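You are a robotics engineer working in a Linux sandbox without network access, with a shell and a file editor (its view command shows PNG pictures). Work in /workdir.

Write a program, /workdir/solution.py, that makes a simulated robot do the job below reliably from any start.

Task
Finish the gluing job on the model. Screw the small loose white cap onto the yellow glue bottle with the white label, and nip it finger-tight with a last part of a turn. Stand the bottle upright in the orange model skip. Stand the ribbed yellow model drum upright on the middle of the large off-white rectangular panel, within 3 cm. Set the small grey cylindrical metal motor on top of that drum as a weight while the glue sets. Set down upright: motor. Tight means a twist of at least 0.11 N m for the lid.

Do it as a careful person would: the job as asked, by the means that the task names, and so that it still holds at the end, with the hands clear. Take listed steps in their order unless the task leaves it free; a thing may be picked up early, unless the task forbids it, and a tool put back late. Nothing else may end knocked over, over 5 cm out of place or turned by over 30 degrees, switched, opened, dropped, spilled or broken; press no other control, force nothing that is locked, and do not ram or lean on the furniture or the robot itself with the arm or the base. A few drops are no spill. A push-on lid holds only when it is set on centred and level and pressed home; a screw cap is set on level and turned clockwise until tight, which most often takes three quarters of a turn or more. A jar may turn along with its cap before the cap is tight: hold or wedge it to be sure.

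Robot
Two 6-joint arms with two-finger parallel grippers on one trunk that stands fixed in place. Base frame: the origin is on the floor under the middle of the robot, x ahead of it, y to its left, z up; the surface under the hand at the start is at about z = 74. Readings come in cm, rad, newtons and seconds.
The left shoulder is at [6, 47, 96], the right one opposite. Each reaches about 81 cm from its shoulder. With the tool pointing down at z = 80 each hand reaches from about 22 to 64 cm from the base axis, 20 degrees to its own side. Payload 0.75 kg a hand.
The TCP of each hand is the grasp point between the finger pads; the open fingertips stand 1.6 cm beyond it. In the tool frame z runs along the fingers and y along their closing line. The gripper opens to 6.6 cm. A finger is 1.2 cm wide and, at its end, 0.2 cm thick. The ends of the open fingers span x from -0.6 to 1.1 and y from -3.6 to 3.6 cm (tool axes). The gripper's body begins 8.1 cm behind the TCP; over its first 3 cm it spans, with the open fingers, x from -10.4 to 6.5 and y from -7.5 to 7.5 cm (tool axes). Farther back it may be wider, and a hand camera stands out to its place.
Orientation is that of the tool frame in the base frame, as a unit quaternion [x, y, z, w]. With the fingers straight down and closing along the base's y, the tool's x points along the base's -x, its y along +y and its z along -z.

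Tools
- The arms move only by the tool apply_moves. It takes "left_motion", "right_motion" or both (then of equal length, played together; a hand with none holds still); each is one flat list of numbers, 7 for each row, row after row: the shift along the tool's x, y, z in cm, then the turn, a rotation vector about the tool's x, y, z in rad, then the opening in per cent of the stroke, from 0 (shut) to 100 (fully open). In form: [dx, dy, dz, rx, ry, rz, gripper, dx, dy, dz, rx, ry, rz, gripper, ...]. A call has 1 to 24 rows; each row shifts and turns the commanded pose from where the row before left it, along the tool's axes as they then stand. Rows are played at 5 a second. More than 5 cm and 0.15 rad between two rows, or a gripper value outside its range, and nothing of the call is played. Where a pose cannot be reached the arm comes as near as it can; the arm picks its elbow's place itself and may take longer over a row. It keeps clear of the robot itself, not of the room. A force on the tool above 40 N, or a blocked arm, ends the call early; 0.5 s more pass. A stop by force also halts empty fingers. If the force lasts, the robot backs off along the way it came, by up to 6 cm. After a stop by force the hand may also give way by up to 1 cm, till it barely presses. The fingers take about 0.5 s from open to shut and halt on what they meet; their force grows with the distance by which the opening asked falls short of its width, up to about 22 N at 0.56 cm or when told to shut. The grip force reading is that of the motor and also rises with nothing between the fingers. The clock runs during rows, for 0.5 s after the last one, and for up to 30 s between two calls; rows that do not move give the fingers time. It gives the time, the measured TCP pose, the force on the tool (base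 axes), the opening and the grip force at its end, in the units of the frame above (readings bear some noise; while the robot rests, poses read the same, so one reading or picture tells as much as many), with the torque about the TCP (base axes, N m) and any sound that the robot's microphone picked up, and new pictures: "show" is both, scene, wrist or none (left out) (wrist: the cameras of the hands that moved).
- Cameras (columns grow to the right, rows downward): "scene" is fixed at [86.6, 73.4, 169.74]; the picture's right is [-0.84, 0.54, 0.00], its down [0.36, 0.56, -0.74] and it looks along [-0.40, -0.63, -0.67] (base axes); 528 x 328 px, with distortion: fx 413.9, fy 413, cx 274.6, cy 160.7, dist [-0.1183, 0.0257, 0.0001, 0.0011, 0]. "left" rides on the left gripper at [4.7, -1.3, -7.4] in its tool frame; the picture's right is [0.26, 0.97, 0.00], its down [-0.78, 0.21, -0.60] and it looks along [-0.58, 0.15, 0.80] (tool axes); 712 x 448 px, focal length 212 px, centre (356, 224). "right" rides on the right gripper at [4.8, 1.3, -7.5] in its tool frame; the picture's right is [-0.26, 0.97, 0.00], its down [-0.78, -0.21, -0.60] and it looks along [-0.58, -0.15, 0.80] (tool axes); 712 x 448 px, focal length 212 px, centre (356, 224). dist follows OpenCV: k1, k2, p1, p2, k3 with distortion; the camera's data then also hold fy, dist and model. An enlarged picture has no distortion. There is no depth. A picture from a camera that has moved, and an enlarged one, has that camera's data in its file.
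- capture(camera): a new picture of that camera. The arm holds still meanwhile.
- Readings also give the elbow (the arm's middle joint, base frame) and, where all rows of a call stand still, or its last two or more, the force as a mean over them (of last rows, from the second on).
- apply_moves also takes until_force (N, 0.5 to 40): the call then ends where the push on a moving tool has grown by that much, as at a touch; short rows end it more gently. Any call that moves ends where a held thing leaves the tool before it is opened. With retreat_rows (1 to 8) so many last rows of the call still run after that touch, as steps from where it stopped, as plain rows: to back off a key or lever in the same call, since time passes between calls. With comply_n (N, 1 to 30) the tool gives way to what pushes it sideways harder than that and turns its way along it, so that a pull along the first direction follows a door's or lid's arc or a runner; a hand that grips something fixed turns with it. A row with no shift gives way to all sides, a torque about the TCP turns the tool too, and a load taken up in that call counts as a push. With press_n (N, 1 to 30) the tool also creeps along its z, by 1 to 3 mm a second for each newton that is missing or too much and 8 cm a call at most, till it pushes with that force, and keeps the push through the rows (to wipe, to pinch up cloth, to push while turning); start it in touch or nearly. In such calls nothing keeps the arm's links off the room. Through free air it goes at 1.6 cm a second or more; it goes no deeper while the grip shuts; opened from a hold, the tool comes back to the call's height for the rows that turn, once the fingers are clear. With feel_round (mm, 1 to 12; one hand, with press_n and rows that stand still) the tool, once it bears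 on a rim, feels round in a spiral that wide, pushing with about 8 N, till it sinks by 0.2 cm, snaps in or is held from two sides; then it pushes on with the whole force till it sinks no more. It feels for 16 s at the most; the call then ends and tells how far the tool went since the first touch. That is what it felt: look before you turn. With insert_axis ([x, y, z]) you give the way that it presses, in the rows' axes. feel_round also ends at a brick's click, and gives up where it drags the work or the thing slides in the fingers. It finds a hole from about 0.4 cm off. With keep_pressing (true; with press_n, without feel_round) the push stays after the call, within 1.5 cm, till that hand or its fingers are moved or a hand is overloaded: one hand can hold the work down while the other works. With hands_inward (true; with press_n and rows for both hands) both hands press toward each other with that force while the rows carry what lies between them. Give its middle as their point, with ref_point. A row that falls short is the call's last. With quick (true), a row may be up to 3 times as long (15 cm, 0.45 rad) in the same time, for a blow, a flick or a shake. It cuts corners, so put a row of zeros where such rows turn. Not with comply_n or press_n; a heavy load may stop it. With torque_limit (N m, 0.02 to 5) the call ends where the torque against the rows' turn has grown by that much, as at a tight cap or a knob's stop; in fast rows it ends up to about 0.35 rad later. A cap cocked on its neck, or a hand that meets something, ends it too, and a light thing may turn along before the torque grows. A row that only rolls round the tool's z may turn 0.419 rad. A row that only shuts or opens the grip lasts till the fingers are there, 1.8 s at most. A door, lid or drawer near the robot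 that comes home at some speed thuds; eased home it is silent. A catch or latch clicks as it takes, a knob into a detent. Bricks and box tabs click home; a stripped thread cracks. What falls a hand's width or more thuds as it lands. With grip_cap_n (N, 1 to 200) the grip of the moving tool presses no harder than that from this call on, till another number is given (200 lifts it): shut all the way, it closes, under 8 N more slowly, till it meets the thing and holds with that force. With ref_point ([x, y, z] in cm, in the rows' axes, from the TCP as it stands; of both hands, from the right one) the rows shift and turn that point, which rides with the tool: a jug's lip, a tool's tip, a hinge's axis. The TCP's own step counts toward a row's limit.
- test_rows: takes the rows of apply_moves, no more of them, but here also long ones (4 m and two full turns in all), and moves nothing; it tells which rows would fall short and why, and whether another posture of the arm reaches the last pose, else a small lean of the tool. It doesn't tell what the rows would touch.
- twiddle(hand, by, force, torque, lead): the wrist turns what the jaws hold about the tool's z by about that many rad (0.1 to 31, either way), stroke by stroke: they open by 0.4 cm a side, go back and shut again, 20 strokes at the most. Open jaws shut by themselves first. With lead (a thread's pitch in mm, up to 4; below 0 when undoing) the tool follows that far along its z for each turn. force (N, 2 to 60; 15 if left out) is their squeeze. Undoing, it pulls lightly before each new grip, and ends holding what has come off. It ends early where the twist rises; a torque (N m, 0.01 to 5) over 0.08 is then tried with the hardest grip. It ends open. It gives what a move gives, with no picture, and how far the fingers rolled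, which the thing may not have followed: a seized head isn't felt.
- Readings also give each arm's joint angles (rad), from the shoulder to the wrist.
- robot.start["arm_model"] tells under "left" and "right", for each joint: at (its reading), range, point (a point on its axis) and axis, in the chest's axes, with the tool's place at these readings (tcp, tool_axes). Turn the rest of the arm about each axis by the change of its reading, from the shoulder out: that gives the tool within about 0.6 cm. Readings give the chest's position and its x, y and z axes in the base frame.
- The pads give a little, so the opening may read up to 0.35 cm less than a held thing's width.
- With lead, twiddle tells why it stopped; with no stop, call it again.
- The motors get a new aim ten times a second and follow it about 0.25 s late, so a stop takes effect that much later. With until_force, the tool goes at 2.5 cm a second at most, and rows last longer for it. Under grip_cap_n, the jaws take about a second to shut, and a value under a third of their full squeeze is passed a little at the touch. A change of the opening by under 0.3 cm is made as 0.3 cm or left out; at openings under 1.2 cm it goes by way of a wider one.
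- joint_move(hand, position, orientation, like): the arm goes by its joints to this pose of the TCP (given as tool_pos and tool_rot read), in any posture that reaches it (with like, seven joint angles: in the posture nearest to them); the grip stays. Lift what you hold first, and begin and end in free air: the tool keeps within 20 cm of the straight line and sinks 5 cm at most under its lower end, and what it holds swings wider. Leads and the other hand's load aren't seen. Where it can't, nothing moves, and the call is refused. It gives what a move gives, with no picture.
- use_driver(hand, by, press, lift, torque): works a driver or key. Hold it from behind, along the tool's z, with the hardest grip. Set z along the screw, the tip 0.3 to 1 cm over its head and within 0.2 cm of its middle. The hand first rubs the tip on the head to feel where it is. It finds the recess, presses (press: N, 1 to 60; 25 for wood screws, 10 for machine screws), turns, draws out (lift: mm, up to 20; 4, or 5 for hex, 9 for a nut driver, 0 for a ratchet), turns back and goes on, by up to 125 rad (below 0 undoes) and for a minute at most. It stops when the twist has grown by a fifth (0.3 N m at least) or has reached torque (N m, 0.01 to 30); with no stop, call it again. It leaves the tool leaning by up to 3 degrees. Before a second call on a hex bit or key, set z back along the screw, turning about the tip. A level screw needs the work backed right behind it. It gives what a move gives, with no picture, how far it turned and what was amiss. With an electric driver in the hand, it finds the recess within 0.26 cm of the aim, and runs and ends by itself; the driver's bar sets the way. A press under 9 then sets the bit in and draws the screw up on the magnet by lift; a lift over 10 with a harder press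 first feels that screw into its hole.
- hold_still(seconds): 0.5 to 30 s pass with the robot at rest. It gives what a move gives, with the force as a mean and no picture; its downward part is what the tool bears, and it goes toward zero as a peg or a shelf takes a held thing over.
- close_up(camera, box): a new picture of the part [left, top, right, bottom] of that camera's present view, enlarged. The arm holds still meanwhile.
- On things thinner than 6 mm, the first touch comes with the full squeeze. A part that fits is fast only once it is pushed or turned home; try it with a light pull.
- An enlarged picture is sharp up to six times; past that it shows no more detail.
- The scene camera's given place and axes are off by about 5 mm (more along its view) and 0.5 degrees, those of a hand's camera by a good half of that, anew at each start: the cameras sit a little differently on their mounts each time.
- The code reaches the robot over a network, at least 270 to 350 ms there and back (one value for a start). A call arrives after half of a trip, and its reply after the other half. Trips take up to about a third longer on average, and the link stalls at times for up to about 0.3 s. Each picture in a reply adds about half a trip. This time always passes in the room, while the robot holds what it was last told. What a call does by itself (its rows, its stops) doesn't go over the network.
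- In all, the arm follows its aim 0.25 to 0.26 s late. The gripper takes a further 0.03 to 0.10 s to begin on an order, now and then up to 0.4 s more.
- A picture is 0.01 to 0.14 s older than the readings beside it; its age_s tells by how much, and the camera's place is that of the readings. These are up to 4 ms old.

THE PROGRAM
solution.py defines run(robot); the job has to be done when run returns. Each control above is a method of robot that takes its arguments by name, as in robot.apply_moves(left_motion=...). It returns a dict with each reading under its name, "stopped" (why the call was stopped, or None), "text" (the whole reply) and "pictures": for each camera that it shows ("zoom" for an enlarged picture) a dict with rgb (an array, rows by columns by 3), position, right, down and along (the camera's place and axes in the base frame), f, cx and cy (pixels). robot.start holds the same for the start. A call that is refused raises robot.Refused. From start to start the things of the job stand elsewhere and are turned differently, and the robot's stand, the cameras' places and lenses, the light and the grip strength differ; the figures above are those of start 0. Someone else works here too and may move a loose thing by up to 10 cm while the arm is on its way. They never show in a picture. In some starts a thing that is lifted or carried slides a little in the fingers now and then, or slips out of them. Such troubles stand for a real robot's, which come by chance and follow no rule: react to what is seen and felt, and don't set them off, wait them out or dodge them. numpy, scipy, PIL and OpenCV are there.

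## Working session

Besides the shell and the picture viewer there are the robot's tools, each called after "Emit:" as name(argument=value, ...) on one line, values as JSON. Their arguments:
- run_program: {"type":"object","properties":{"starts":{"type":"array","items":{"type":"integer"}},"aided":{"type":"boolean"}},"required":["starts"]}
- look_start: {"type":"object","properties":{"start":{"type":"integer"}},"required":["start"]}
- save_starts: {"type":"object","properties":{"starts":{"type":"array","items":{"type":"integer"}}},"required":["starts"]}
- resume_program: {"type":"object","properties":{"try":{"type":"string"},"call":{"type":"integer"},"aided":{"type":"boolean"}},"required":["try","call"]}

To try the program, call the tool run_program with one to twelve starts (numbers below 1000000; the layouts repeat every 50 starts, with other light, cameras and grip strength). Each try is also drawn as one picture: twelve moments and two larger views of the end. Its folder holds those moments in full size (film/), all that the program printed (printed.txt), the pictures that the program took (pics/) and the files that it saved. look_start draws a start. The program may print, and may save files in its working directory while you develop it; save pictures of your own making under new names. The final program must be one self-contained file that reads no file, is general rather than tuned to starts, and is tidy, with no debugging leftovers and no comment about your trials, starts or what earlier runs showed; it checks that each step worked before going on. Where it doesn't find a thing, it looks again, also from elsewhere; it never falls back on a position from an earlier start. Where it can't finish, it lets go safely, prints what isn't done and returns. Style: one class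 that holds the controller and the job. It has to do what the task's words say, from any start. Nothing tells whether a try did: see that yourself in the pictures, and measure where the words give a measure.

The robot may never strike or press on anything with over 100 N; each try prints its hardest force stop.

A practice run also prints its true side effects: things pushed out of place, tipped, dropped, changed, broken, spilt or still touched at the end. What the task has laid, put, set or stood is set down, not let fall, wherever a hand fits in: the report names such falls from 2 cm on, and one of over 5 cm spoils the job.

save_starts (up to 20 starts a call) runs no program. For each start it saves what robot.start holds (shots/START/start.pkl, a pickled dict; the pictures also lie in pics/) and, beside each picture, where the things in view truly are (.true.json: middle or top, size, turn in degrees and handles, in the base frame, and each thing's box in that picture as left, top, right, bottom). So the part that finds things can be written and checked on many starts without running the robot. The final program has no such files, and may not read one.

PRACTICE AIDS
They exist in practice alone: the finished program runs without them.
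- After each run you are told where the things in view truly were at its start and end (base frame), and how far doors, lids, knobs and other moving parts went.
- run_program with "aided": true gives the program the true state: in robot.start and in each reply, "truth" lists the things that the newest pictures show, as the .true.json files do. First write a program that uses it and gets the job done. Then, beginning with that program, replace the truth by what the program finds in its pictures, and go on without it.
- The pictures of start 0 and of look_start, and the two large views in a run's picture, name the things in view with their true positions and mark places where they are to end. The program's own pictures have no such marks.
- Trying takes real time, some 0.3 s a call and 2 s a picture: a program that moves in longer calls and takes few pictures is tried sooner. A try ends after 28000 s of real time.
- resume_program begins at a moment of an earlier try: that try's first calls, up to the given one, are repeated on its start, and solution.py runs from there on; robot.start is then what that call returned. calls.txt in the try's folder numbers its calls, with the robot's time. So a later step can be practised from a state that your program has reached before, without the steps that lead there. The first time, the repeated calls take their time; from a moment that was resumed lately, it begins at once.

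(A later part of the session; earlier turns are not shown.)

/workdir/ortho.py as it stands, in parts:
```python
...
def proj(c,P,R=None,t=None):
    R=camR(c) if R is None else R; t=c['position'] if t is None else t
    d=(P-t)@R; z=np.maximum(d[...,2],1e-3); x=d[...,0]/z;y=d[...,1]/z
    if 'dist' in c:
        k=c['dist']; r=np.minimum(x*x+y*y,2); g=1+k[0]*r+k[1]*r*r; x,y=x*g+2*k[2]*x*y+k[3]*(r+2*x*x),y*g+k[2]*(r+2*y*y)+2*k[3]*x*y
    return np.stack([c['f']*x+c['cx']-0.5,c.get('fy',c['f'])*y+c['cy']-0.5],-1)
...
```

```bash
cd /workdir; cat > fing.py <<'E'
import pickle,numpy as np,cv2
from scipy.spatial.transform import Rotation as Rot
from scipy.optimize import least_squares
from scipy.ndimage import map_coordinates
from ortho import camR
np.set_printoptions(precision=3,suppress=True,linewidth=200)
L=pickle.load(open('runs/007_start6/log.pkl','rb'))
K,obs=pickle.load(open('v/obs_006_start6.pkl','rb'))
Rm={h:Rot.from_matrix([x[3].T@x[4] for x in obs if x[0]==h]).mean().as_matrix() for h in K}
Rm['left']=Rot.from_rotvec(np.radians([.21,-.03,0])).as_matrix()@Rm['left'];Rm['right']=Rot.from_rotvec(np.radians([-.2,.27,0])).as_matrix()@Rm['right']
cam={'left':np.array([5.02,-1.51,-7.87]),'right':np.array([4.68,1.42,-6.97])}
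P=[(h,r['pictures'][h],l[h+'_grip_width']) for t,r,l in L if t=='grip' for h in r['pictures']]
Z=[(t[4:],r['pictures']['zoom'],l[t[4:]+'_grip_width']) for t,r,l in L if t.startswith('tip')]
def pr(h,c,X,t):
    d=(X-t)@Rm[h]; return np.stack([c['f']*d[...,0]/d[...,2]+c['cx']-.5,c['f']*d[...,1]/d[...,2]+c['cy']-.5],-1)
def tri(items):
    def res(x): return np.concatenate([pr('left',c,np.array([x[0],s*(w/2+x[1]),x[2]]),cam['left'])-np.array(u) for c,w,s,u in items])
    s=least_squares(res,[0,0,0]); print(s.x,np.abs(s.fun).max()); return s.x
z0=Z[0][1];f0=P[0][1];f2=P[2][1];w0=P[0][2];w2=P[2][2]
t1=tri([(z0,w0,-1,(180,99)),(z0,w0,1,(568,198)),(f2,w2,-1,(342,175)),(f2,w2,1,(386,187))])
t2=tri([(z0,w0,-1,(176,152)),(z0,w0,1,(543,242))])
ap=tri([(z0,w0,-1,(134,185)),(z0,w0,1,(591,291)),(f2,w2,1,(392,219))])
hb=tri([(f0,w0,-1,(197,353)),(f0,w0,1,(472,380)),(f2,w2,1,(408,373))])
bc=tri([(f0,w0,-1,(203,357)),(f0,w0,1,(452,380)),(f2,w2,1,(394,375))])
ob=tri([(f0,w0,-1,(148,176)),(f0,w0,1,(541,272)),(f2,w2,-1,(250,196)),(f2,w2,1,(480,271))])
wide=tri([(f0,w0,1,(662,330)),(f2,w2,1,(581,317)),(f2,w2,-1,(158,258))])
print(tri([(f0,w0,1,(566,369)),(f0,w0,-1,(134,312))]))
print(tri([(f2,w2,-1,(152,310)),(f2,w2,1,(582,372)),(f0,w0,1,(673,386))]))
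E
python3 fing.py
```

```text
[ 0.89 -0.04  1.53] 1.7948545559559363
[-0.02 -0.07  1.54] 2.15701580400318
[ 0.3   0.12 -0.25] 2.835037747140234
[-1.59  0.64 -5.5 ] 2.1162882098482783
[-2.99  0.89 -5.09] 1.6053892221742672
[ 1.5   2.45 -3.16] 15.9535181625034
[ 2.25  2.6  -5.67] 7.414367192230884
[ 1.25  0.7  -6.1 ] 1.0877194714587404
[ 1.25  0.7  -6.1 ]
[ 1.9   2.28 -6.4 ] 4.654068796191154
[ 1.9   2.28 -6.4 ]
```

```bash
cd /workdir; cat > fing2.py <<'E'
exec(open('fing.py').read().split('def tri')[0])
# corners: tip +x, tip -x, pad's back corner, outer back point
C0=np.array([[0.89,-0.04,1.55],[-0.02,-0.04,1.55],[-2.99,0.65,-5.09],[1.5,2.2,-3.16],[0.89,0.12,1.55]])
def segs(C,w,s):
    X=C*[1,s,1]+[0,s*w/2,0]
    return [(X[1],X[2],0.03,0.9),(X[0],X[1],0.15,0.85),(X[4],X[3],0.03,0.6)]
def measure(h,c,w,C,t,rad):
    g=cv2.GaussianBlur(np.log(c['rgb'].mean(2).astype(np.float32)+5),(0,0),1.0); out=[]
    for s in(-1,1):
        for k,(a,b,l0,l1) in enumerate(segs(C,w,s)):
            if w<3 and k<2 and s*(1 if h=='left' else -1)<0: continue
            if w<1 and k<2: continue
            for l in np.linspace(l0,l1,30 if k!=1 else 8):
                u=pr(h,c,a+(b-a)*l,t); d=pr(h,c,a+(b-a)*(l+.01),t)-u; n=np.array([d[1],-d[0]])/np.linalg.norm(d)
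                if not(10<u[0]<700 and 10<u[1]<438): continue
                ts=np.arange(-rad,rad+.1,.25); p=map_coordinates(g,[u[1]+ts*n[1],u[0]+ts*n[0]],order=1); gr=np.abs(np.gradient(p)); i=gr.argmax()
                if gr[i]>0.07: out.append((s,k,l,u+ts[i]*n,n))
    return out
C=C0.copy(); T=dict(cam)
for rad in (20,10,5,3):
    Ms=[(h,c,w,measure(h,c,w,C,T[h],rad*(1 if c['f']<300 else 1.5))) for h,c,w in P+Z]
    def un(x): return x[:15].reshape(5,3),{'left':x[15:18],'right':x[18:21]}
    def res(x):
        C,T=un(x); out=[]
        for h,c,w,m in Ms:
            S={s:segs(C,w,s) for s in(-1,1)}
            X=np.array([S[s][k][0]+(S[s][k][1]-S[s][k][0])*l for s,k,l,u,n in m])
            out.append(((pr(h,c,X,T[h])-np.array([e[3] for e in m]))*np.array([e[4] for e in m])).sum(1)*(1 if c['f']<300 else 0.6))
        return np.r_[np.concatenate(out),(C-C0).ravel()*0.5,(C[0,2]-1.55)*300,(C[1,2]-1.55)*300,(C[4,2]-1.55)*300,(C[0,1]-C[1,1])*300,(C[0,0]-C[4,0])*300,(T['left'][0]+T['right'][0]-9.70)*300]
    s=least_squares(res,np.r_[C.ravel(),T['left'],T['right']],loss='soft_l1',f_scale=0.5); C,T=un(s.x)
    print(np.median(np.abs(s.fun)),len(s.fun))
print(C,T)
ims=[]
for h,c,w in [P[0],Z[0],P[4],Z[5]]:
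    im=(255*(c['rgb'][:,:,::-1]/255.)**.5).astype(np.uint8).copy()
    for sg in(-1,1):
        for a,b,l0,l1 in segs(C,w,sg):
            for l in np.linspace(0,l1,20): cv2.circle(im,tuple((pr(h,c,a+(b-a)*l,T[h])*16).astype(int)),16,(0,0,255),-1,cv2.LINE_AA,4)
    ims.append(im)
cv2.imwrite('v/m.png',np.vstack([np.hstack(ims[:2]),np.hstack(ims[2:])]))
E
python3 fing2.py
```

```text
0.5132737064121135 1564
0.48362911386706203 1581
0.4630809018147981 1595
0.4616825493936496 1564
[[ 0.95 -0.02  1.55]
 [-0.05 -0.02  1.55]
 [-2.73  0.73 -5.81]
 [ 1.79  1.98 -2.74]
 [ 0.95  0.07  1.55]] {'left': array([ 5.1 , -1.52, -7.97]), 'right': array([ 4.6 ,  1.31, -7.03])}
```

View /workdir/v/m.png

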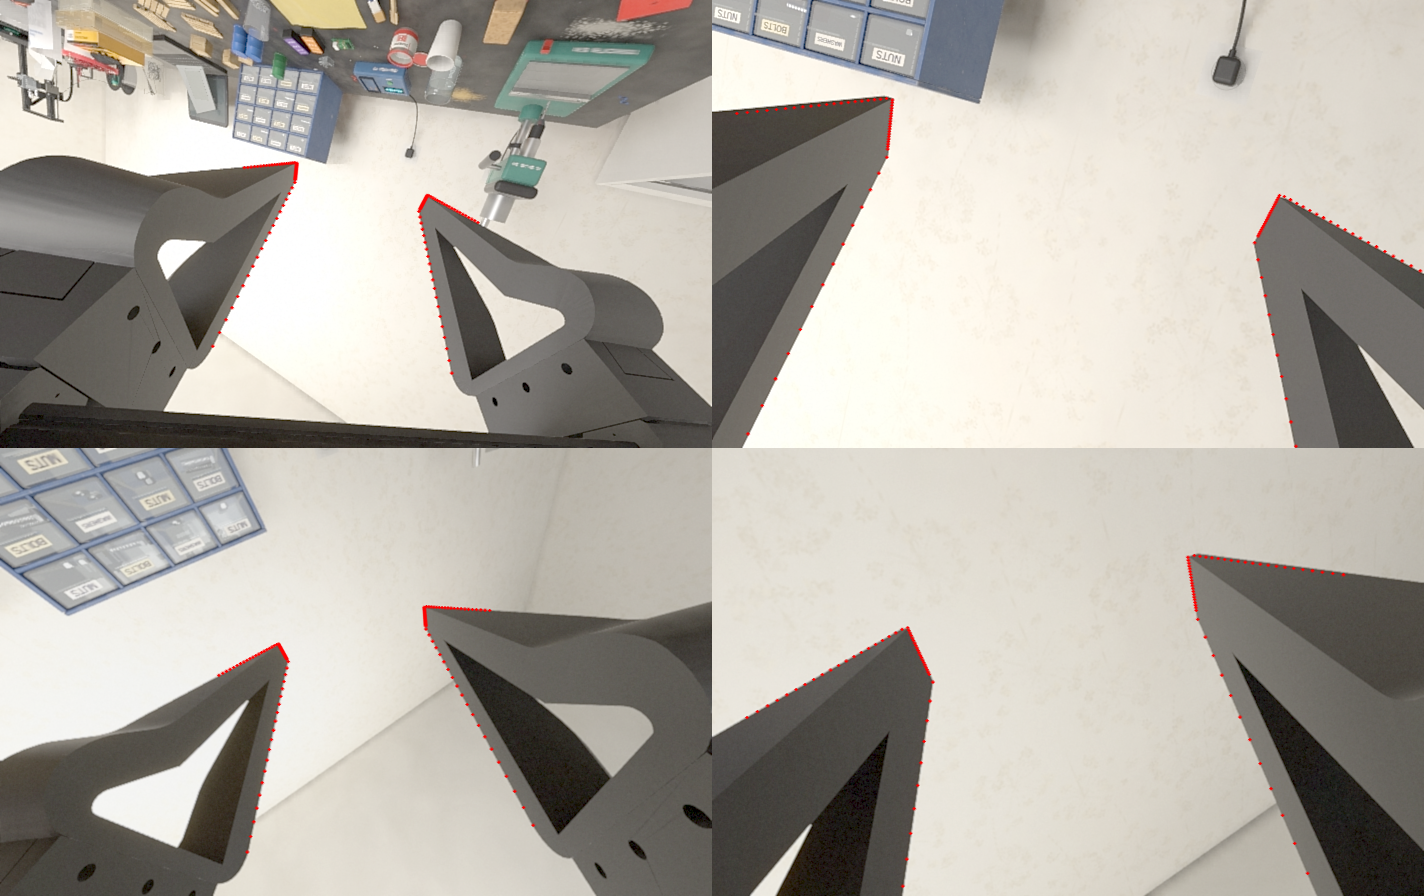

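```bash
cd /workdir; python3 - <<'E'
s=open('fing2.py').read()
s=s.replace("[1.5,2.2,-3.16],[0.89,0.12,1.55]])","[1.5,2.2,-3.16],[0.89,0.12,1.55],[1.5,2.2,-3.16],[0.89,0.12,1.55]])")
s=s.replace("def segs(C,w,s):","def segs(C,w,s,h):").replace("(X[4],X[3],0.03,0.6)]","(X[4],X[3],0.05,0.7) if s*(1 if h=='left' else -1)<0 else (X[6],X[5],0.05,0.7)]")
s=s.replace("segs(C,w,s))","segs(C,w,s,h))").replace("segs(C,w,s) for","segs(C,w,s,h) for").replace("segs(C,w,sg)","segs(C,w,sg,h)")
s=s.replace("x[:15].reshape(5,3),{'left':x[15:18],'right':x[18:21]}","x[:21].reshape(7,3),{'left':x[21:24],'right':x[24:27]}").replace("for h,c,w in P+Z]","for h,c,w in P+Z if w>4]")
s=s.replace("(C[4,2]-1.55)*300","(C[4,2]-1.55)*300,(C[6,2]-1.55)*300,(C[6,0]-C[0,0])*300,(C[0,1])*300")
open('fing2.py','w').write(s)
E
python3 fing2.py; cat > fing3.py <<'E'
import pickle,numpy as np,cv2,time,sys
from scipy.spatial.transform import Rotation as Rot
from scipy.ndimage import map_coordinates
from ortho import camR
np.set_printoptions(precision=2,suppress=True,linewidth=200)
E
```

```text
0.3634162058610011 951
0.3286659991472973 937
0.25430005717669246 531
0.27487214408542565 830
[[ 0.91 -0.    1.55]
 [-0.1  -0.    1.55]
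 [-2.47  0.66 -4.97]
 [ 1.61  2.31 -2.9 ]
 [ 0.91  0.16  1.55]
 [ 1.54  2.77 -2.78]
 [ 0.91  0.05  1.55]] {'left': array([ 5.11, -1.53, -8.06]), 'right': array([ 4.59,  1.33, -7.11])}
```

```bash
cd /workdir; cat > colstat.py <<'E'
import pickle,json,numpy as np,cv2
from ortho import proj
np.set_printoptions(precision=2,suppress=True,linewidth=200)
def truth(s):
    T={}
    for c in ['scene','left','right']:
        for t in json.load(open(f'shots/{s}/pics/000_{c}.true.json'))['things']: T.setdefault(t['name'],t)
    return T
if __name__=='__main__':
  tiles=[]
  for s in range(40):
    d=pickle.load(open(f'shots/{s}/start.pkl','rb')); c=d['pictures']['scene']; T=truth(s)
    g=np.array([[x,y,74] for x in range(32,52) for y in range(-30,30)],float); u=proj(c,g).round().astype(int); ok=(u>=0).all(1)&(u<[528,328]).all(1)
    b=np.median(c['rgb'][u[ok,1],u[ok,0]],0)
    row=[]
    for n in ['drive motor','lid','glue bottle','yellow model drum']:
        u=proj(c,np.array(T[n]['centre'])); row.append(cv2.getRectSubPix(c['rgb'][:,:,::-1].copy(),(32,48),tuple(map(float,u))))
    tiles.append(cv2.resize(np.hstack(row),None,fx=2.4,fy=2.4,interpolation=cv2.INTER_CUBIC))
    print(s,b,b/b.mean(),end=' | ' if s%3<2 else '\n')
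  cv2.imwrite('v/m.png',np.vstack([np.hstack(tiles[i:i+5]) for i in range(0,40,5)]))
E
python3 colstat.py
```

```text
0 [62. 57. 46.] [1.13 1.04 0.84] | 1 [53. 51. 48.] [1.05 1.01 0.95] | 2 [41. 40. 38.] [1.03 1.01 0.96]
3 [58. 55. 50.] [1.07 1.01 0.92] | 4 [66. 58. 51.] [1.13 0.99 0.87] | 5 [72. 68. 61.] [1.07 1.01 0.91]
6 [59. 57. 52.] [1.05 1.02 0.93] | 7 [53. 48. 40.] [1.13 1.02 0.85] | 8 [77. 73. 65.] [1.07 1.02 0.91]
9 [58. 52. 45.] [1.12 1.01 0.87] | 10 [64.5 62.  57. ] [1.05 1.01 0.93] | 11 [51. 50. 47.] [1.03 1.01 0.95]
12 [61. 58. 48.] [1.1  1.04 0.86] | 13 [67. 63. 57.] [1.07 1.01 0.91] | 14 [86. 84. 78.] [1.04 1.02 0.94]
15 [83. 82. 75.] [1.04 1.02 0.94] | 16 [59. 55. 49.] [1.09 1.01 0.9 ] | 17 [46. 43. 37.] [1.1  1.02 0.88]
18 [55. 52. 50.] [1.05 0.99 0.96] | 19 [47. 46. 42.] [1.04 1.02 0.93] | 20 [37. 34. 30.] [1.1  1.01 0.89]
21 [67. 60. 49.] [1.14 1.02 0.84] | 22 [72. 67. 61.] [1.08 1.   0.91] | 23 [50. 48. 41.] [1.08 1.04 0.88]
24 [74.5 68.  64. ] [1.08 0.99 0.93] | 25 [59. 57. 51.] [1.06 1.02 0.92] | 26 [55. 51. 45.] [1.09 1.01 0.89]
27 [74. 66. 57.] [1.13 1.01 0.87] | 28 [82. 72. 63.] [1.13 1.   0.87] | 29 [60. 55. 46.] [1.12 1.02 0.86]
30 [46. 41. 35.] [1.13 1.01 0.86] | 31 [52. 48. 43.] [1.09 1.01 0.9 ] | 32 [53. 47. 41.] [1.13 1.   0.87]
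33 [58. 54. 46.] [1.1  1.03 0.87] | 34 [76.  69.5 61. ] [1.1  1.01 0.89] | 35 [83. 78. 69.] [1.08 1.02 0.9 ]
36 [60. 53. 45.] [1.14 1.01 0.85] | 37 [55. 50. 45.] [1.1 1.  0.9] | 38 [69. 65. 58.] [1.08 1.02 0.91]
39 [43. 42. 38.] [1.05 1.02 0.93] | 
```

View /workdir/v/m.png

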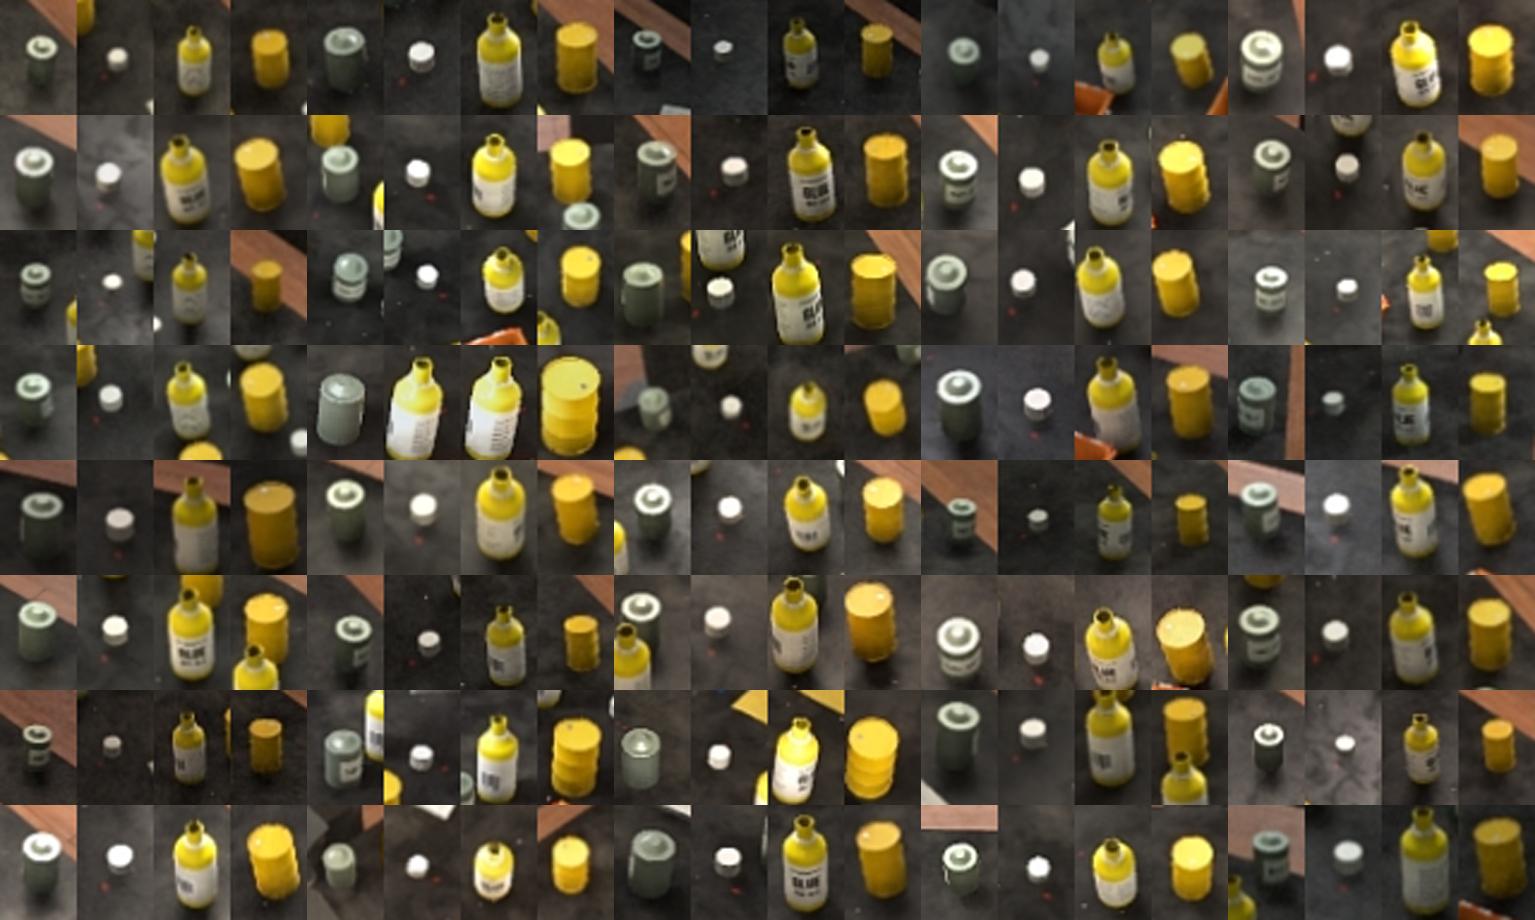

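```bash
cd /workdir; mkdir -p src
cat > src/a_head.py <<'E'
"""Cap the glue bottle, stand it in the skip, and stack drum and motor on the panel.

The readings of the hands are some degrees and millimetres off, so all work is done in the frame of
a map of the bench top: each hand picture is matched to the bench's texture, which gives the hand's
true pose, and the things are measured by fitting their outlines in those pictures.
Lengths are in cm, angles in rad.
"""
import itertools
import math
from types import SimpleNamespace

import cv2
import numpy as np
from scipy import ndimage
from scipy.optimize import least_squares, minimize
from scipy.spatial.transform import Rotation

BENCH_Z = 74.0
UP = np.array([0.0, 0.0, 1.0])
WORK_MIDDLE = np.array([42.0, 0.0, BENCH_Z])

# The map of the bench top: its corner, the side of a cell and the number of cells.
MAP_CORNER = np.array([16.0, -48.0])
MAP_CELL = 0.125
MAP_SHAPE = (480, 768)

# The arms. JOINT_PLAY is how far friction lets each joint trail its aim.
JOINTS = [0, 1, 3, 4, 5, 6]
JOINT_PLAY = np.array([0.0025, 0.017, 0.008, 0.004, 0.005, 0.003])
POSE_ERROR = np.array([0.03, 0.012, 0.012, 0.04, 0.04, 0.02, 0.6, 0.6, 0.4, 0.008, 0.008, 0.008])
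STROKE = 6.6
FINGERTIP = 1.55

# Edges of a finger as the hand's camera sees them, with y counted outward from the pad's tip:
# two ends, and the stretch between them that is in view.
PAD_EDGES = [((-0.1, 0.0, 1.55), (-2.47, 0.66, -4.97), 0.03, 0.95, 24),
             ((0.91, 0.0, 1.55), (-0.1, 0.0, 1.55), 0.15, 0.85, 8)]
NEAR_BACK_EDGE = ((0.91, 0.16, 1.55), (1.61, 2.31, -2.9), 0.05, 0.7, 16)
FAR_BACK_EDGE = ((0.91, 0.05, 1.55), (1.54, 2.77, -2.78), 0.05, 0.7, 16)
# Sections through a finger: z, x from and to, y from and to.
FINGER_SECTIONS = [(1.55, -0.1, 0.9, 0.0, 0.2), (-3.0, -1.8, 1.6, 0.45, 2.4), (-4.4, -2.4, 1.9, 0.6, 2.8),
                   (-5.4, -3.0, 2.4, 0.65, 3.0), (-7.0, -3.0, 2.2, 0.7, 2.9), (-8.1, -2.6, 2.0, 0.7, 2.9)]


def turn(vector):
    """The rotation matrix of a rotation vector."""
    angle = math.sqrt(float(np.dot(vector, vector)))
    if angle < 1e-12:
        return np.eye(3)
    x, y, z = np.asarray(vector) / angle
    cross = np.array([[0, -z, y], [z, 0, -x], [-y, x, 0]])
    return np.eye(3) + math.sin(angle) * cross + (1 - math.cos(angle)) * cross @ cross


def turn_vector(matrix):
    return Rotation.from_matrix(matrix).as_rotvec()


def norm(vectors):
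    return np.linalg.norm(vectors, axis=-1)


def ramp(values, low, high):
    return np.clip((values - low) / (high - low), 0.0, 1.0)


def wrap(angle):
    return (angle + math.pi) % (2 * math.pi) - math.pi


def on_bench(xy, height=0.0):
    xy = np.asarray(xy, float)[..., :2]
    return np.concatenate([xy, np.full(xy.shape[:-1] + (1,), BENCH_Z + height)], axis=-1)


def tool_axes(yaw, lean=0.0):
    """Fingers leaning from straight down toward the direction yaw, with a level closing line."""
    return turn([0, 0, yaw]) @ turn([0, -lean, 0]) @ np.diag([-1.0, 1.0, -1.0])

E
cat > src/b_arm.py <<'E'

# ---------------------------------------------------------------------------------------------
# Arms

def make_arm(name, start):
    model = start["arm_model"][name]
    chest, chest_axes = np.array(start["chest position"]), np.array(start["chest axes"])
    axes = np.array(model["axis"])[JOINTS] @ chest_axes
    points = chest + np.array(model["point"])[JOINTS] @ chest_axes
    return SimpleNamespace(
        name=name, side=1 if name == "left" else -1,
        rest=np.array(model["at"])[JOINTS], limits=np.array(model["range"])[JOINTS],
        axes=axes / norm(axes)[:, None], points=points, shoulder=points[1],
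        tcp=chest + np.array(model["tcp"]) @ chest_axes,
        tcp_axes=Rotation.from_matrix((np.array(model["tool_axes"]) @ chest_axes).T).as_matrix(),
        error=np.zeros(12), error_cov=np.diag(POSE_ERROR ** 2), seen_at=None,
        q=None, play=np.zeros(6), opening=STROKE, width=STROKE, camera=None, camera_axes=None, held=None)


def read_pose(arm, q):
    """Position, axes and Jacobian of the tool as the motors would report them."""
    spin, shift, points, axes = np.eye(3), np.zeros(3), [], []
    for point, axis, angle in zip(arm.points, arm.axes, q - arm.rest):
        points.append(spin @ point + shift)
        axes.append(spin @ axis)
        step = turn(axis * angle)
        spin, shift = spin @ step, shift + spin @ (point - step @ point)
    position, axes = spin @ arm.tcp + shift, np.array(axes)
    return position, spin @ arm.tcp_axes, np.vstack([np.cross(axes, position - points).T, axes.T])


def true_pose(arm, q):
    """The same in the map's frame, with the estimated joint offsets and shift of the frame."""
    position, axes, jacobian = read_pose(arm, q + arm.error[:6])
    spin = turn(arm.error[9:])
    return WORK_MIDDLE + spin @ (position - WORK_MIDDLE) + arm.error[6:9], spin @ axes, jacobian


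def solve_joints(arm, position, axes, q):
    """Joint angles near q for a true pose. The turn about the vertical gives way a little, so that
    a straight wrist need not spin round."""
    weights = np.array([10, 10, 10, 100, 100, 10.0])
    calm = np.array([0, 0, 0, 1.5, 0, 0])
    q = q.copy()
    for _ in range(40):
        now, now_axes, jacobian = true_pose(arm, q)
        miss = np.r_[position - now, turn_vector(axes @ now_axes.T)] * weights
        jacobian = jacobian * weights[:, None]
        step = np.linalg.solve(jacobian.T @ jacobian + np.diag(calm ** 2 + 0.5), jacobian.T @ miss - calm ** 2 * q)
        q = np.clip(q + step / max(1.0, np.abs(step).max() / 0.25), *arm.limits.T)
        if np.abs(step).max() < 1e-4:
            break
    return q


def learn_pose(arm, view, view_cov):
    """Kalman update of the arm's error from the measured pose of its camera."""
    position = true_pose(arm, arm.q)[0]
    moved = 1.0 if arm.seen_at is None else min(1.0, 0.15 + norm(position - arm.seen_at) / 15)
    arm.error_cov = arm.error_cov + np.diag(np.r_[[0.003] * 6, [0.12] * 3, [0.001] * 3] ** 2) * moved
    arm.seen_at = position
    before = arm.error.copy()
    for _ in range(3):
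        position, axes, jacobian = true_pose(arm, arm.q)
        lever = axes @ arm.camera
        slope = np.zeros((6, 12))
        slope[:3, :6] = jacobian[:3] + np.cross(jacobian[3:].T, lever).T
        slope[3:, :6] = jacobian[3:]
        slope[:3, 6:9] = slope[3:, 9:] = np.eye(3)
        slope[:3, 9:] = np.cross(np.eye(3), position + lever - WORK_MIDDLE).T
        miss = np.r_[view.position - position - lever, turn_vector(view.axes @ (axes @ arm.camera_axes).T)]
        gain = arm.error_cov @ slope.T @ np.linalg.inv(slope @ arm.error_cov @ slope.T + view_cov)
        arm.error = before + gain @ (miss + slope @ (arm.error - before))
    arm.error_cov = (np.eye(12) - gain @ slope) @ arm.error_cov


def rows_along(arm, joint_path):
    """Rows that lead the joints along a path, each aimed ahead by its friction. Also gives the last aim."""
    q, play, rows = arm.q, arm.play, []
    position, axes, _ = read_pose(arm, q + play)
    for goal in joint_path:
        change = goal - q
        play = play + (JOINT_PLAY * np.sign(change) - play) * ramp(np.abs(change), 0.0003, 0.0015)
        q = goal
        new_position, new_axes, _ = read_pose(arm, q + play)
        shift, spin = new_position - position, turn_vector(axes.T @ new_axes)
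        parts = int(max(norm(shift) / 4.8, norm(spin) / 0.145)) + 1
        for part in range(parts):
            rows.append([*(shift / parts) @ axes @ turn(spin * part / parts), *(spin / parts)])
        position, axes = new_position, new_axes
    return rows, q + play


def eased(count):
    """Fractions of a way, from just after its start to its end, with gentle start and stop."""
    steps = np.minimum(np.minimum(np.arange(count) + 1, count - np.arange(count)), 3.0)
    return np.cumsum(steps) / steps.sum()


def finger_corners(width):
    """For each finger the corners of its sections, in the tool's frame."""
    return [np.array([[[x, side * (width / 2 + y), z] for x in (x0, x1) for y in (y0, y1)]
                      for z, x0, x1, y0, y1 in FINGER_SECTIONS]) for side in (-1, 1)]

E
cat > src/c_view.py <<'E'

# ---------------------------------------------------------------------------------------------
# Pictures and the map of the bench

def make_view(picture, axes=None, position=None):
    """An undistorted picture with its camera; axes has the columns right, down and along."""
    if axes is None:
        axes = Rotation.from_matrix(np.array([picture[key] for key in ("right", "down", "along")]).T).as_matrix()
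        position = np.array(picture["position"], float)
    rgb = np.ascontiguousarray(picture["rgb"])
    return SimpleNamespace(rgb=rgb, axes=axes, position=position, f=float(picture["f"]),
                           centre=np.array([picture["cx"], picture["cy"]]) - 0.5,
                           size=np.array(rgb.shape[1::-1]), clear=np.ones(rgb.shape[:2], np.uint8),
                           bench=None, colours=None)


def project(view, points):
    local = (points - view.position) @ view.axes
    depth = np.where(local[..., 2:] > 0.2, local[..., 2:], 1e-3)
    return np.clip(view.f * local[..., :2] / depth + view.centre, -2e4, 2e4)


def sample(image, pixels, nearest=False):
    """Values of an image at any array of pixel positions; zero outside it."""
    flat = pixels.reshape(-1, 2).astype(np.float32)
    rows = -(-len(flat) // 1024)
    grid = np.zeros((rows * 1024, 2), np.float32)
    grid[:len(flat)] = flat
    values = cv2.remap(image, grid.reshape(rows, 1024, 2), None, cv2.INTER_NEAREST if nearest else cv2.INTER_LINEAR)
    return values.reshape((rows * 1024,) + image.shape[2:])[:len(flat)].reshape(pixels.shape[:-1] + image.shape[2:])


def blank_out(mask, view, points, margin):
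    """Clear the part of a mask that a convex body covers in a view."""
    points = points[(points - view.position) @ view.axes[:, 2] > 0.5]
    if len(points) >= 3:
        hull = cv2.convexHull(project(view, points).astype(np.int32))
        cv2.fillConvexPoly(mask, hull, 0)
        cv2.polylines(mask, [hull], True, 0, max(1, int(2 * margin)))


def map_points(cells):
    return on_bench(MAP_CORNER + MAP_CELL * np.asarray(cells))


def bench_texture(view):
    """The view's bench texture on the cells of the map, and how well it is seen at each."""
    if view.bench is None:
        smooth = cv2.GaussianBlur(view.rgb, (0, 0), 1.2).astype(np.float32)
        value = smooth.max(2)
        other = ((value - smooth.min(2)) / (value + 15) > 0.33) | (value > 160)
        other = cv2.morphologyEx(other.astype(np.uint8), cv2.MORPH_OPEN, np.ones((5, 5), np.uint8))
        bare = (1 - cv2.dilate(other, np.ones((7, 7), np.uint8))) * view.clear
        bare[:2], bare[-2:], bare[:, :2], bare[:, -2:] = 0, 0, 0, 0
        view.bench = np.log(view.rgb.astype(np.float32).mean(2) + 8), bare.astype(np.float32)
    corner = np.c_[MAP_CELL * np.eye(3)[:, :2], map_points([0, 0]) - view.position]
    lens = np.array([[view.f, 0, view.centre[0]], [0, view.f, view.centre[1]], [0, 0, 1]])
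    to_pixels = (lens @ view.axes.T @ corner)[:, [1, 0, 2]]
    shade, bare = (cv2.warpPerspective(image, to_pixels, MAP_SHAPE[::-1], flags=flag | cv2.WARP_INVERSE_MAP)
                   for image, flag in zip(view.bench, (cv2.INTER_LINEAR, cv2.INTER_NEAREST)))
    row, column = np.ogrid[:MAP_SHAPE[0], :MAP_SHAPE[1]]
    depth = np.maximum(to_pixels[2, 0] * column + to_pixels[2, 1] * row + to_pixels[2, 2], 1e-3)
    detail = MAP_CELL * view.f * np.sqrt((view.position[2] - BENCH_Z) / depth ** 3)
    bare *= (depth > 1) & (detail > 0.22)
    fine, coarse = (cv2.GaussianBlur(shade * bare, (0, 0), width) / (cv2.GaussianBlur(bare, (0, 0), width) + 1e-4)
                    for width in (1.2, 7))
    return np.tanh((fine - coarse) * bare / 0.08), (bare * np.minimum(detail, 1.2) ** 2).astype(np.float32)


def merge_textures(views):
    layers = [bench_texture(view) for view in views]
    weight = sum(seen for _, seen in layers)
    return sum(texture * seen for texture, seen in layers) / np.maximum(weight, 1e-6), weight


def match_bench(bench_map, view, reach, half=14, stride=14):
    """Patches of bench that the view shares with the map: rays in the camera's frame, and map points."""
    texture, seen = bench_texture(view)
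    box = (2 * half, 2 * half)
    usable = (cv2.blur(np.float32(seen > 0), box) > 0.75) & (cv2.blur(np.float32(bench_map[1] > 0), box) > 0.45)
    pairs = []
    for i, j in itertools.product(*(range(half, size - half, stride) for size in MAP_SHAPE)):
        if not usable[i, j]:
            continue
        top, left = max(0, i - half - reach), max(0, j - half - reach)
        fit = cv2.matchTemplate(bench_map[0][top:i + half + reach, left:j + half + reach],
                                texture[i - half:i + half, j - half:j + half], cv2.TM_CCOEFF_NORMED)
        a, b = np.unravel_index(fit.argmax(), fit.shape)
        if fit[a, b] > 0.5 and 0 < a < fit.shape[0] - 1 and 0 < b < fit.shape[1] - 1:
            pairs.append([i, j, top + half + a + peak_offset(*fit[a - 1:a + 2, b]),
                          left + half + b + peak_offset(*fit[a, b - 1:b + 2])])
    pairs = np.array(pairs).reshape(-1, 4) - 0.5
    return (map_points(pairs[:, :2]) - view.position) @ view.axes, map_points(pairs[:, 2:])


def peak_offset(before, peak, after):
    return 0.5 * (before - after) / np.minimum(before - 2 * peak + after, -1e-9)


def bench_hits(rays, axes, position):
    rays = rays @ axes.T
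    return position + rays * (BENCH_Z - position[2]) / np.minimum(rays[:, 2:], -1e-3)


def register(view, bench_map, doubt):
    """Correct a view's pose by the bench's texture. doubt is how far off, in cm on the bench, it may be.
    Gives the covariance of the pose, or None, with the view unchanged, where too little matches."""
    first_axes, first_position = view.axes, view.position
    for reach in [reach for reach in (40, 10) if reach * MAP_CELL < 3 * doubt] + [4]:
        rays, points = match_bench(bench_map, view, reach)
        good = np.ones(len(rays), bool)
        if reach > 4 and len(rays) >= 12:
            hits = bench_hits(rays, view.axes, view.position)
            good = cv2.findHomography(hits[:, :2], points[:, :2], cv2.RANSAC, 0.3, maxIters=4000)[1].ravel() > 0
        if good.sum() < 12:
            break

        def misses(change):
            hits = bench_hits(rays[good], turn(change[3:]) @ view.axes, view.position + change[:3])
            return np.r_[(hits - points[good])[:, :2].ravel() / 0.06, change[:3] / doubt, change[3:] * 30 / doubt]
        result = least_squares(misses, np.zeros(6), loss="cauchy")
        view.axes, view.position = turn(result.x[3:]) @ view.axes, view.position + result.x[:3]
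        close = norm((bench_hits(rays, view.axes, view.position) - points)) < 0.15
        if reach == 4 and close.sum() >= max(12, 0.5 * len(close)):
            return 4 * np.linalg.inv(result.jac.T @ result.jac) + np.diag([0.01 ** 2] * 3 + [0.0005 ** 2] * 3)
    view.axes, view.position = first_axes, first_position
    return None


def scene_tilt(scene_views, hand_views):
    """The turn of the scene camera by which its view of the bench best agrees with the hands' views."""
    bench_map, scene = merge_textures(scene_views), scene_views[0]
    matches = [match_bench(bench_map, view, 5) for view in hand_views]

    def misses(change):
        tilted = turn([*change[:2], 0])
        result = [change[:2] / 0.01, change[2:] / 10]
        for view, (rays, points), own in zip(hand_views, matches, change[2:].reshape(-1, 6)):
            hits = bench_hits(rays, turn(own[3:]) @ view.axes, view.position + own[:3])
            result.append((hits - bench_hits(points - scene.position, tilted, scene.position))[:, :2].ravel() / 0.06)
        return np.concatenate(result)
    change = least_squares(misses, np.zeros(2 + 6 * len(hand_views)), loss="cauchy", x_scale="jac", max_nfev=30).x
    return turn([*change[:2], 0])


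def locate_camera(arm, views):
    """The camera's place in the tool's frame, from the outlines of the open fingers in its pictures."""
    points, steps = [], []
    for side in (-1, 1):
        for start, end, first, last, count in PAD_EDGES + [FAR_BACK_EDGE if side == arm.side else NEAR_BACK_EDGE]:
            start, end = (np.array(point) * [1, side, 1] + [0, side * STROKE / 2, 0] for point in (start, end))
            points.extend(start + (end - start) * part for part in np.linspace(first, last, count))
            steps.extend([(end - start) * 0.01] * count)
    points, steps = np.array(points), np.array(steps)
    lens = SimpleNamespace(position=np.zeros(3), axes=arm.camera_axes, f=views[0].f, centre=views[0].centre)

    def contrast(slopes, places):
        pixels = project(lens, points - places[:, None])
        along = project(lens, points + steps - places[:, None]) - pixels
        across = along[..., ::-1] * [1, -1] / norm(along)[..., None]
        return sum(np.tanh(np.abs((sample(slope, pixels) * across).sum(-1)) / 0.06).mean(1) for slope in slopes)

    def slopes_at(blur):
        shades = (cv2.GaussianBlur(np.log(view.rgb.astype(np.float32).mean(2) + 8), (0, 0), blur) for view in views)
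        return [np.dstack(np.gradient(shade)[::-1]) * blur for shade in shades]
    places = arm.camera + np.array(list(itertools.product(np.linspace(-1, 1, 21), repeat=3)))
    best = places[contrast(slopes_at(1.6), places).argmax()]
    slopes = slopes_at(1.0)
    result = minimize(lambda place: -contrast(slopes, place[None])[0], best, method="Nelder-Mead",
                      options={"initial_simplex": best + 0.06 * np.vstack([np.zeros(3), np.eye(3)]), "xatol": 0.003})
    return result.x

E
cat > src/g_ctrl.py <<'E'

# ---------------------------------------------------------------------------------------------
# The robot and its job

class GluingJob:
    def __init__(self, robot):
        self.robot = robot
        self.left, self.right = self.arms = [make_arm(name, robot.start) for name in ("left", "right")]
        self.reading = None
        self.take_readings(robot.start)
        for arm in self.arms:
            view = make_view(robot.start["pictures"][arm.name])
            position, axes, _ = read_pose(arm, arm.q)
            arm.camera, arm.camera_axes = (view.position - position) @ axes, axes.T @ view.axes
        self.scene_picture = robot.start["pictures"]["scene"]
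        self.scene = make_view(self.scene_picture)
        self.bench_map = None
        self.things = {}

    # Moving

    def take_readings(self, reply):
        """Note where the joints stand; the pose readings are finer than those of the joints."""
        self.reading = reply
        for arm in self.arms:
            q = np.array(reply[arm.name + "_joint angles"])[JOINTS]
            position, axes, jacobian = read_pose(arm, q)
            read_axes = Rotation.from_quat(reply[arm.name + "_tool_rot"]).as_matrix()
            weights = np.array([0.1, 0.1, 0.1, 1, 1, 1])
            miss = np.r_[reply[arm.name + "_tool_pos"] - position, turn_vector(read_axes @ axes.T)] * weights
            jacobian = jacobian * weights[:, None]
            q = q + np.linalg.solve(jacobian.T @ jacobian + np.eye(6), jacobian.T @ miss)
            if arm.q is not None:
                arm.play = arm.play + arm.q - q
            arm.q, arm.width = q, reply[arm.name + "_grip_width"]
            arm.play = np.clip(arm.play, -1.3 * JOINT_PLAY, 1.3 * JOINT_PLAY)

    def play_rows(self, arm, rows, **options):
        """Play rows of six numbers with the arm's present opening. Gives why they stopped, or None."""
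        percent = float(np.clip(100 * arm.opening / STROKE, 0, 100))
        for first in range(0, len(rows), 24):
            motion = [float(value) for row in rows[first:first + 24] for value in (*row, percent)]
            reply = self.robot.apply_moves(**{arm.name + "_motion": motion}, **options)
            if reply["stopped"]:
                break
        return reply

    def follow(self, arm, joint_path, **options):
        rows, aim = rows_along(arm, joint_path)
        reply = self.play_rows(arm, rows, **options)
        arm.play = aim - arm.q
        self.take_readings(reply)
        if reply["stopped"]:
            arm.play = np.zeros(6)
        return reply["stopped"]

    def pose(self, arm):
        return true_pose(arm, arm.q)[:2]

    def move(self, arm, position, axes, step=3.0, **options):
        """Go straight to a true pose. Gives why the arm stopped early, or None."""
        start, start_axes = self.pose(arm)
        spin = turn_vector(axes @ start_axes.T)
        length = max(norm(position - start) / step, norm(spin) / 0.11)
        q, path = arm.q, []
        for part in eased(math.ceil(length + min(2.0, length))):
            q = solve_joints(arm, start + (position - start) * part, turn(spin * part) @ start_axes, q)
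            path.append(q)
        return self.follow(arm, path, **options)

    def set_opening(self, arm, width, **options):
        arm.opening = width
        self.take_readings(self.play_rows(arm, [[0] * 6], **options))

    # Looking

    def hand_view(self, arm, picture):
        position, axes = self.pose(arm)
        view = make_view(picture, axes @ arm.camera_axes, position + axes @ arm.camera)
        for finger in finger_corners(arm.width):
            for section in range(len(finger) - 1):
                blank_out(view.clear, view, position + finger[section:section + 2].reshape(-1, 3) @ axes.T,
                          view.f * 0.012)
        return view

    def scene_view(self, points, least_zoom=1.0):
        """An enlarged picture from the scene camera that holds these points."""
        local = (points - self.scene_picture["position"]) @ make_view(self.scene_picture).axes
        rays = local[:, :2] / local[:, 2:]
        k1, k2 = self.scene_picture.get("dist", (0, 0))[:2]
        spread = np.minimum((rays ** 2).sum(1, keepdims=True), 1.0)
        pixels = self.scene.f * rays * (1 + k1 * spread + k2 * spread ** 2) + self.scene.centre
        half = self.scene.size / 2 * np.clip((np.ptp(pixels, axis=0) / self.scene.size).max(), 1 / 6, 1 / least_zoom)
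        middle = np.clip((pixels.min(0) + pixels.max(0)) / 2, half, self.scene.size - half)
        box = [int(round(value)) for value in (*(middle - half), *(middle + half))]
        picture = self.robot.close_up(camera="scene", box=box)["pictures"]["zoom"]
        return make_view(picture, self.scene.axes, self.scene.position)
E
cat > build.sh <<'E'
cd /workdir; cat src/[a-z]_*.py > job.py
E
sh build.sh
cat > solution.py <<'E'
import sys,pickle; sys.path.insert(0,'/workdir')
from job import *
def run(robot):
    J=GluingJob(robot); out={'start':robot.start,'hand':[],'scene':[],'truth':{}}
    def tr(r):
        for t in r.get('truth',[]): out['truth'][t['name']]=t
    tr(robot.start)
    for arm in J.arms:
        for x,y,z,lean in [(31,12,104,0),(42,14,104,0),(52,20,101,0.25),(24,38,102,0)]:
            J.move(arm,np.array([x,y*arm.side,z]),tool_axes(0 if x>30 else -0.4*arm.side,lean),step=4)
            if x>30:
                r=robot.capture(camera=arm.name); tr(r)
                out['hand'].append((arm.name,arm.q.copy(),r['pictures'][arm.name]))
        if arm is J.left: pass
    for x0,x1 in ((22,45),(43,66)):
        for y0,y1 in ((-38,-11),(-13,13),(11,38)):
            out['scene'].append(J.scene_view(on_bench([[x,y] for x in (x0,x1) for y in (y0,y1)]),2))
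    out['q']=[a.q for a in J.arms]
    pickle.dump(out,open('survey.pkl','wb'))
E
```

```text
(no output)
```

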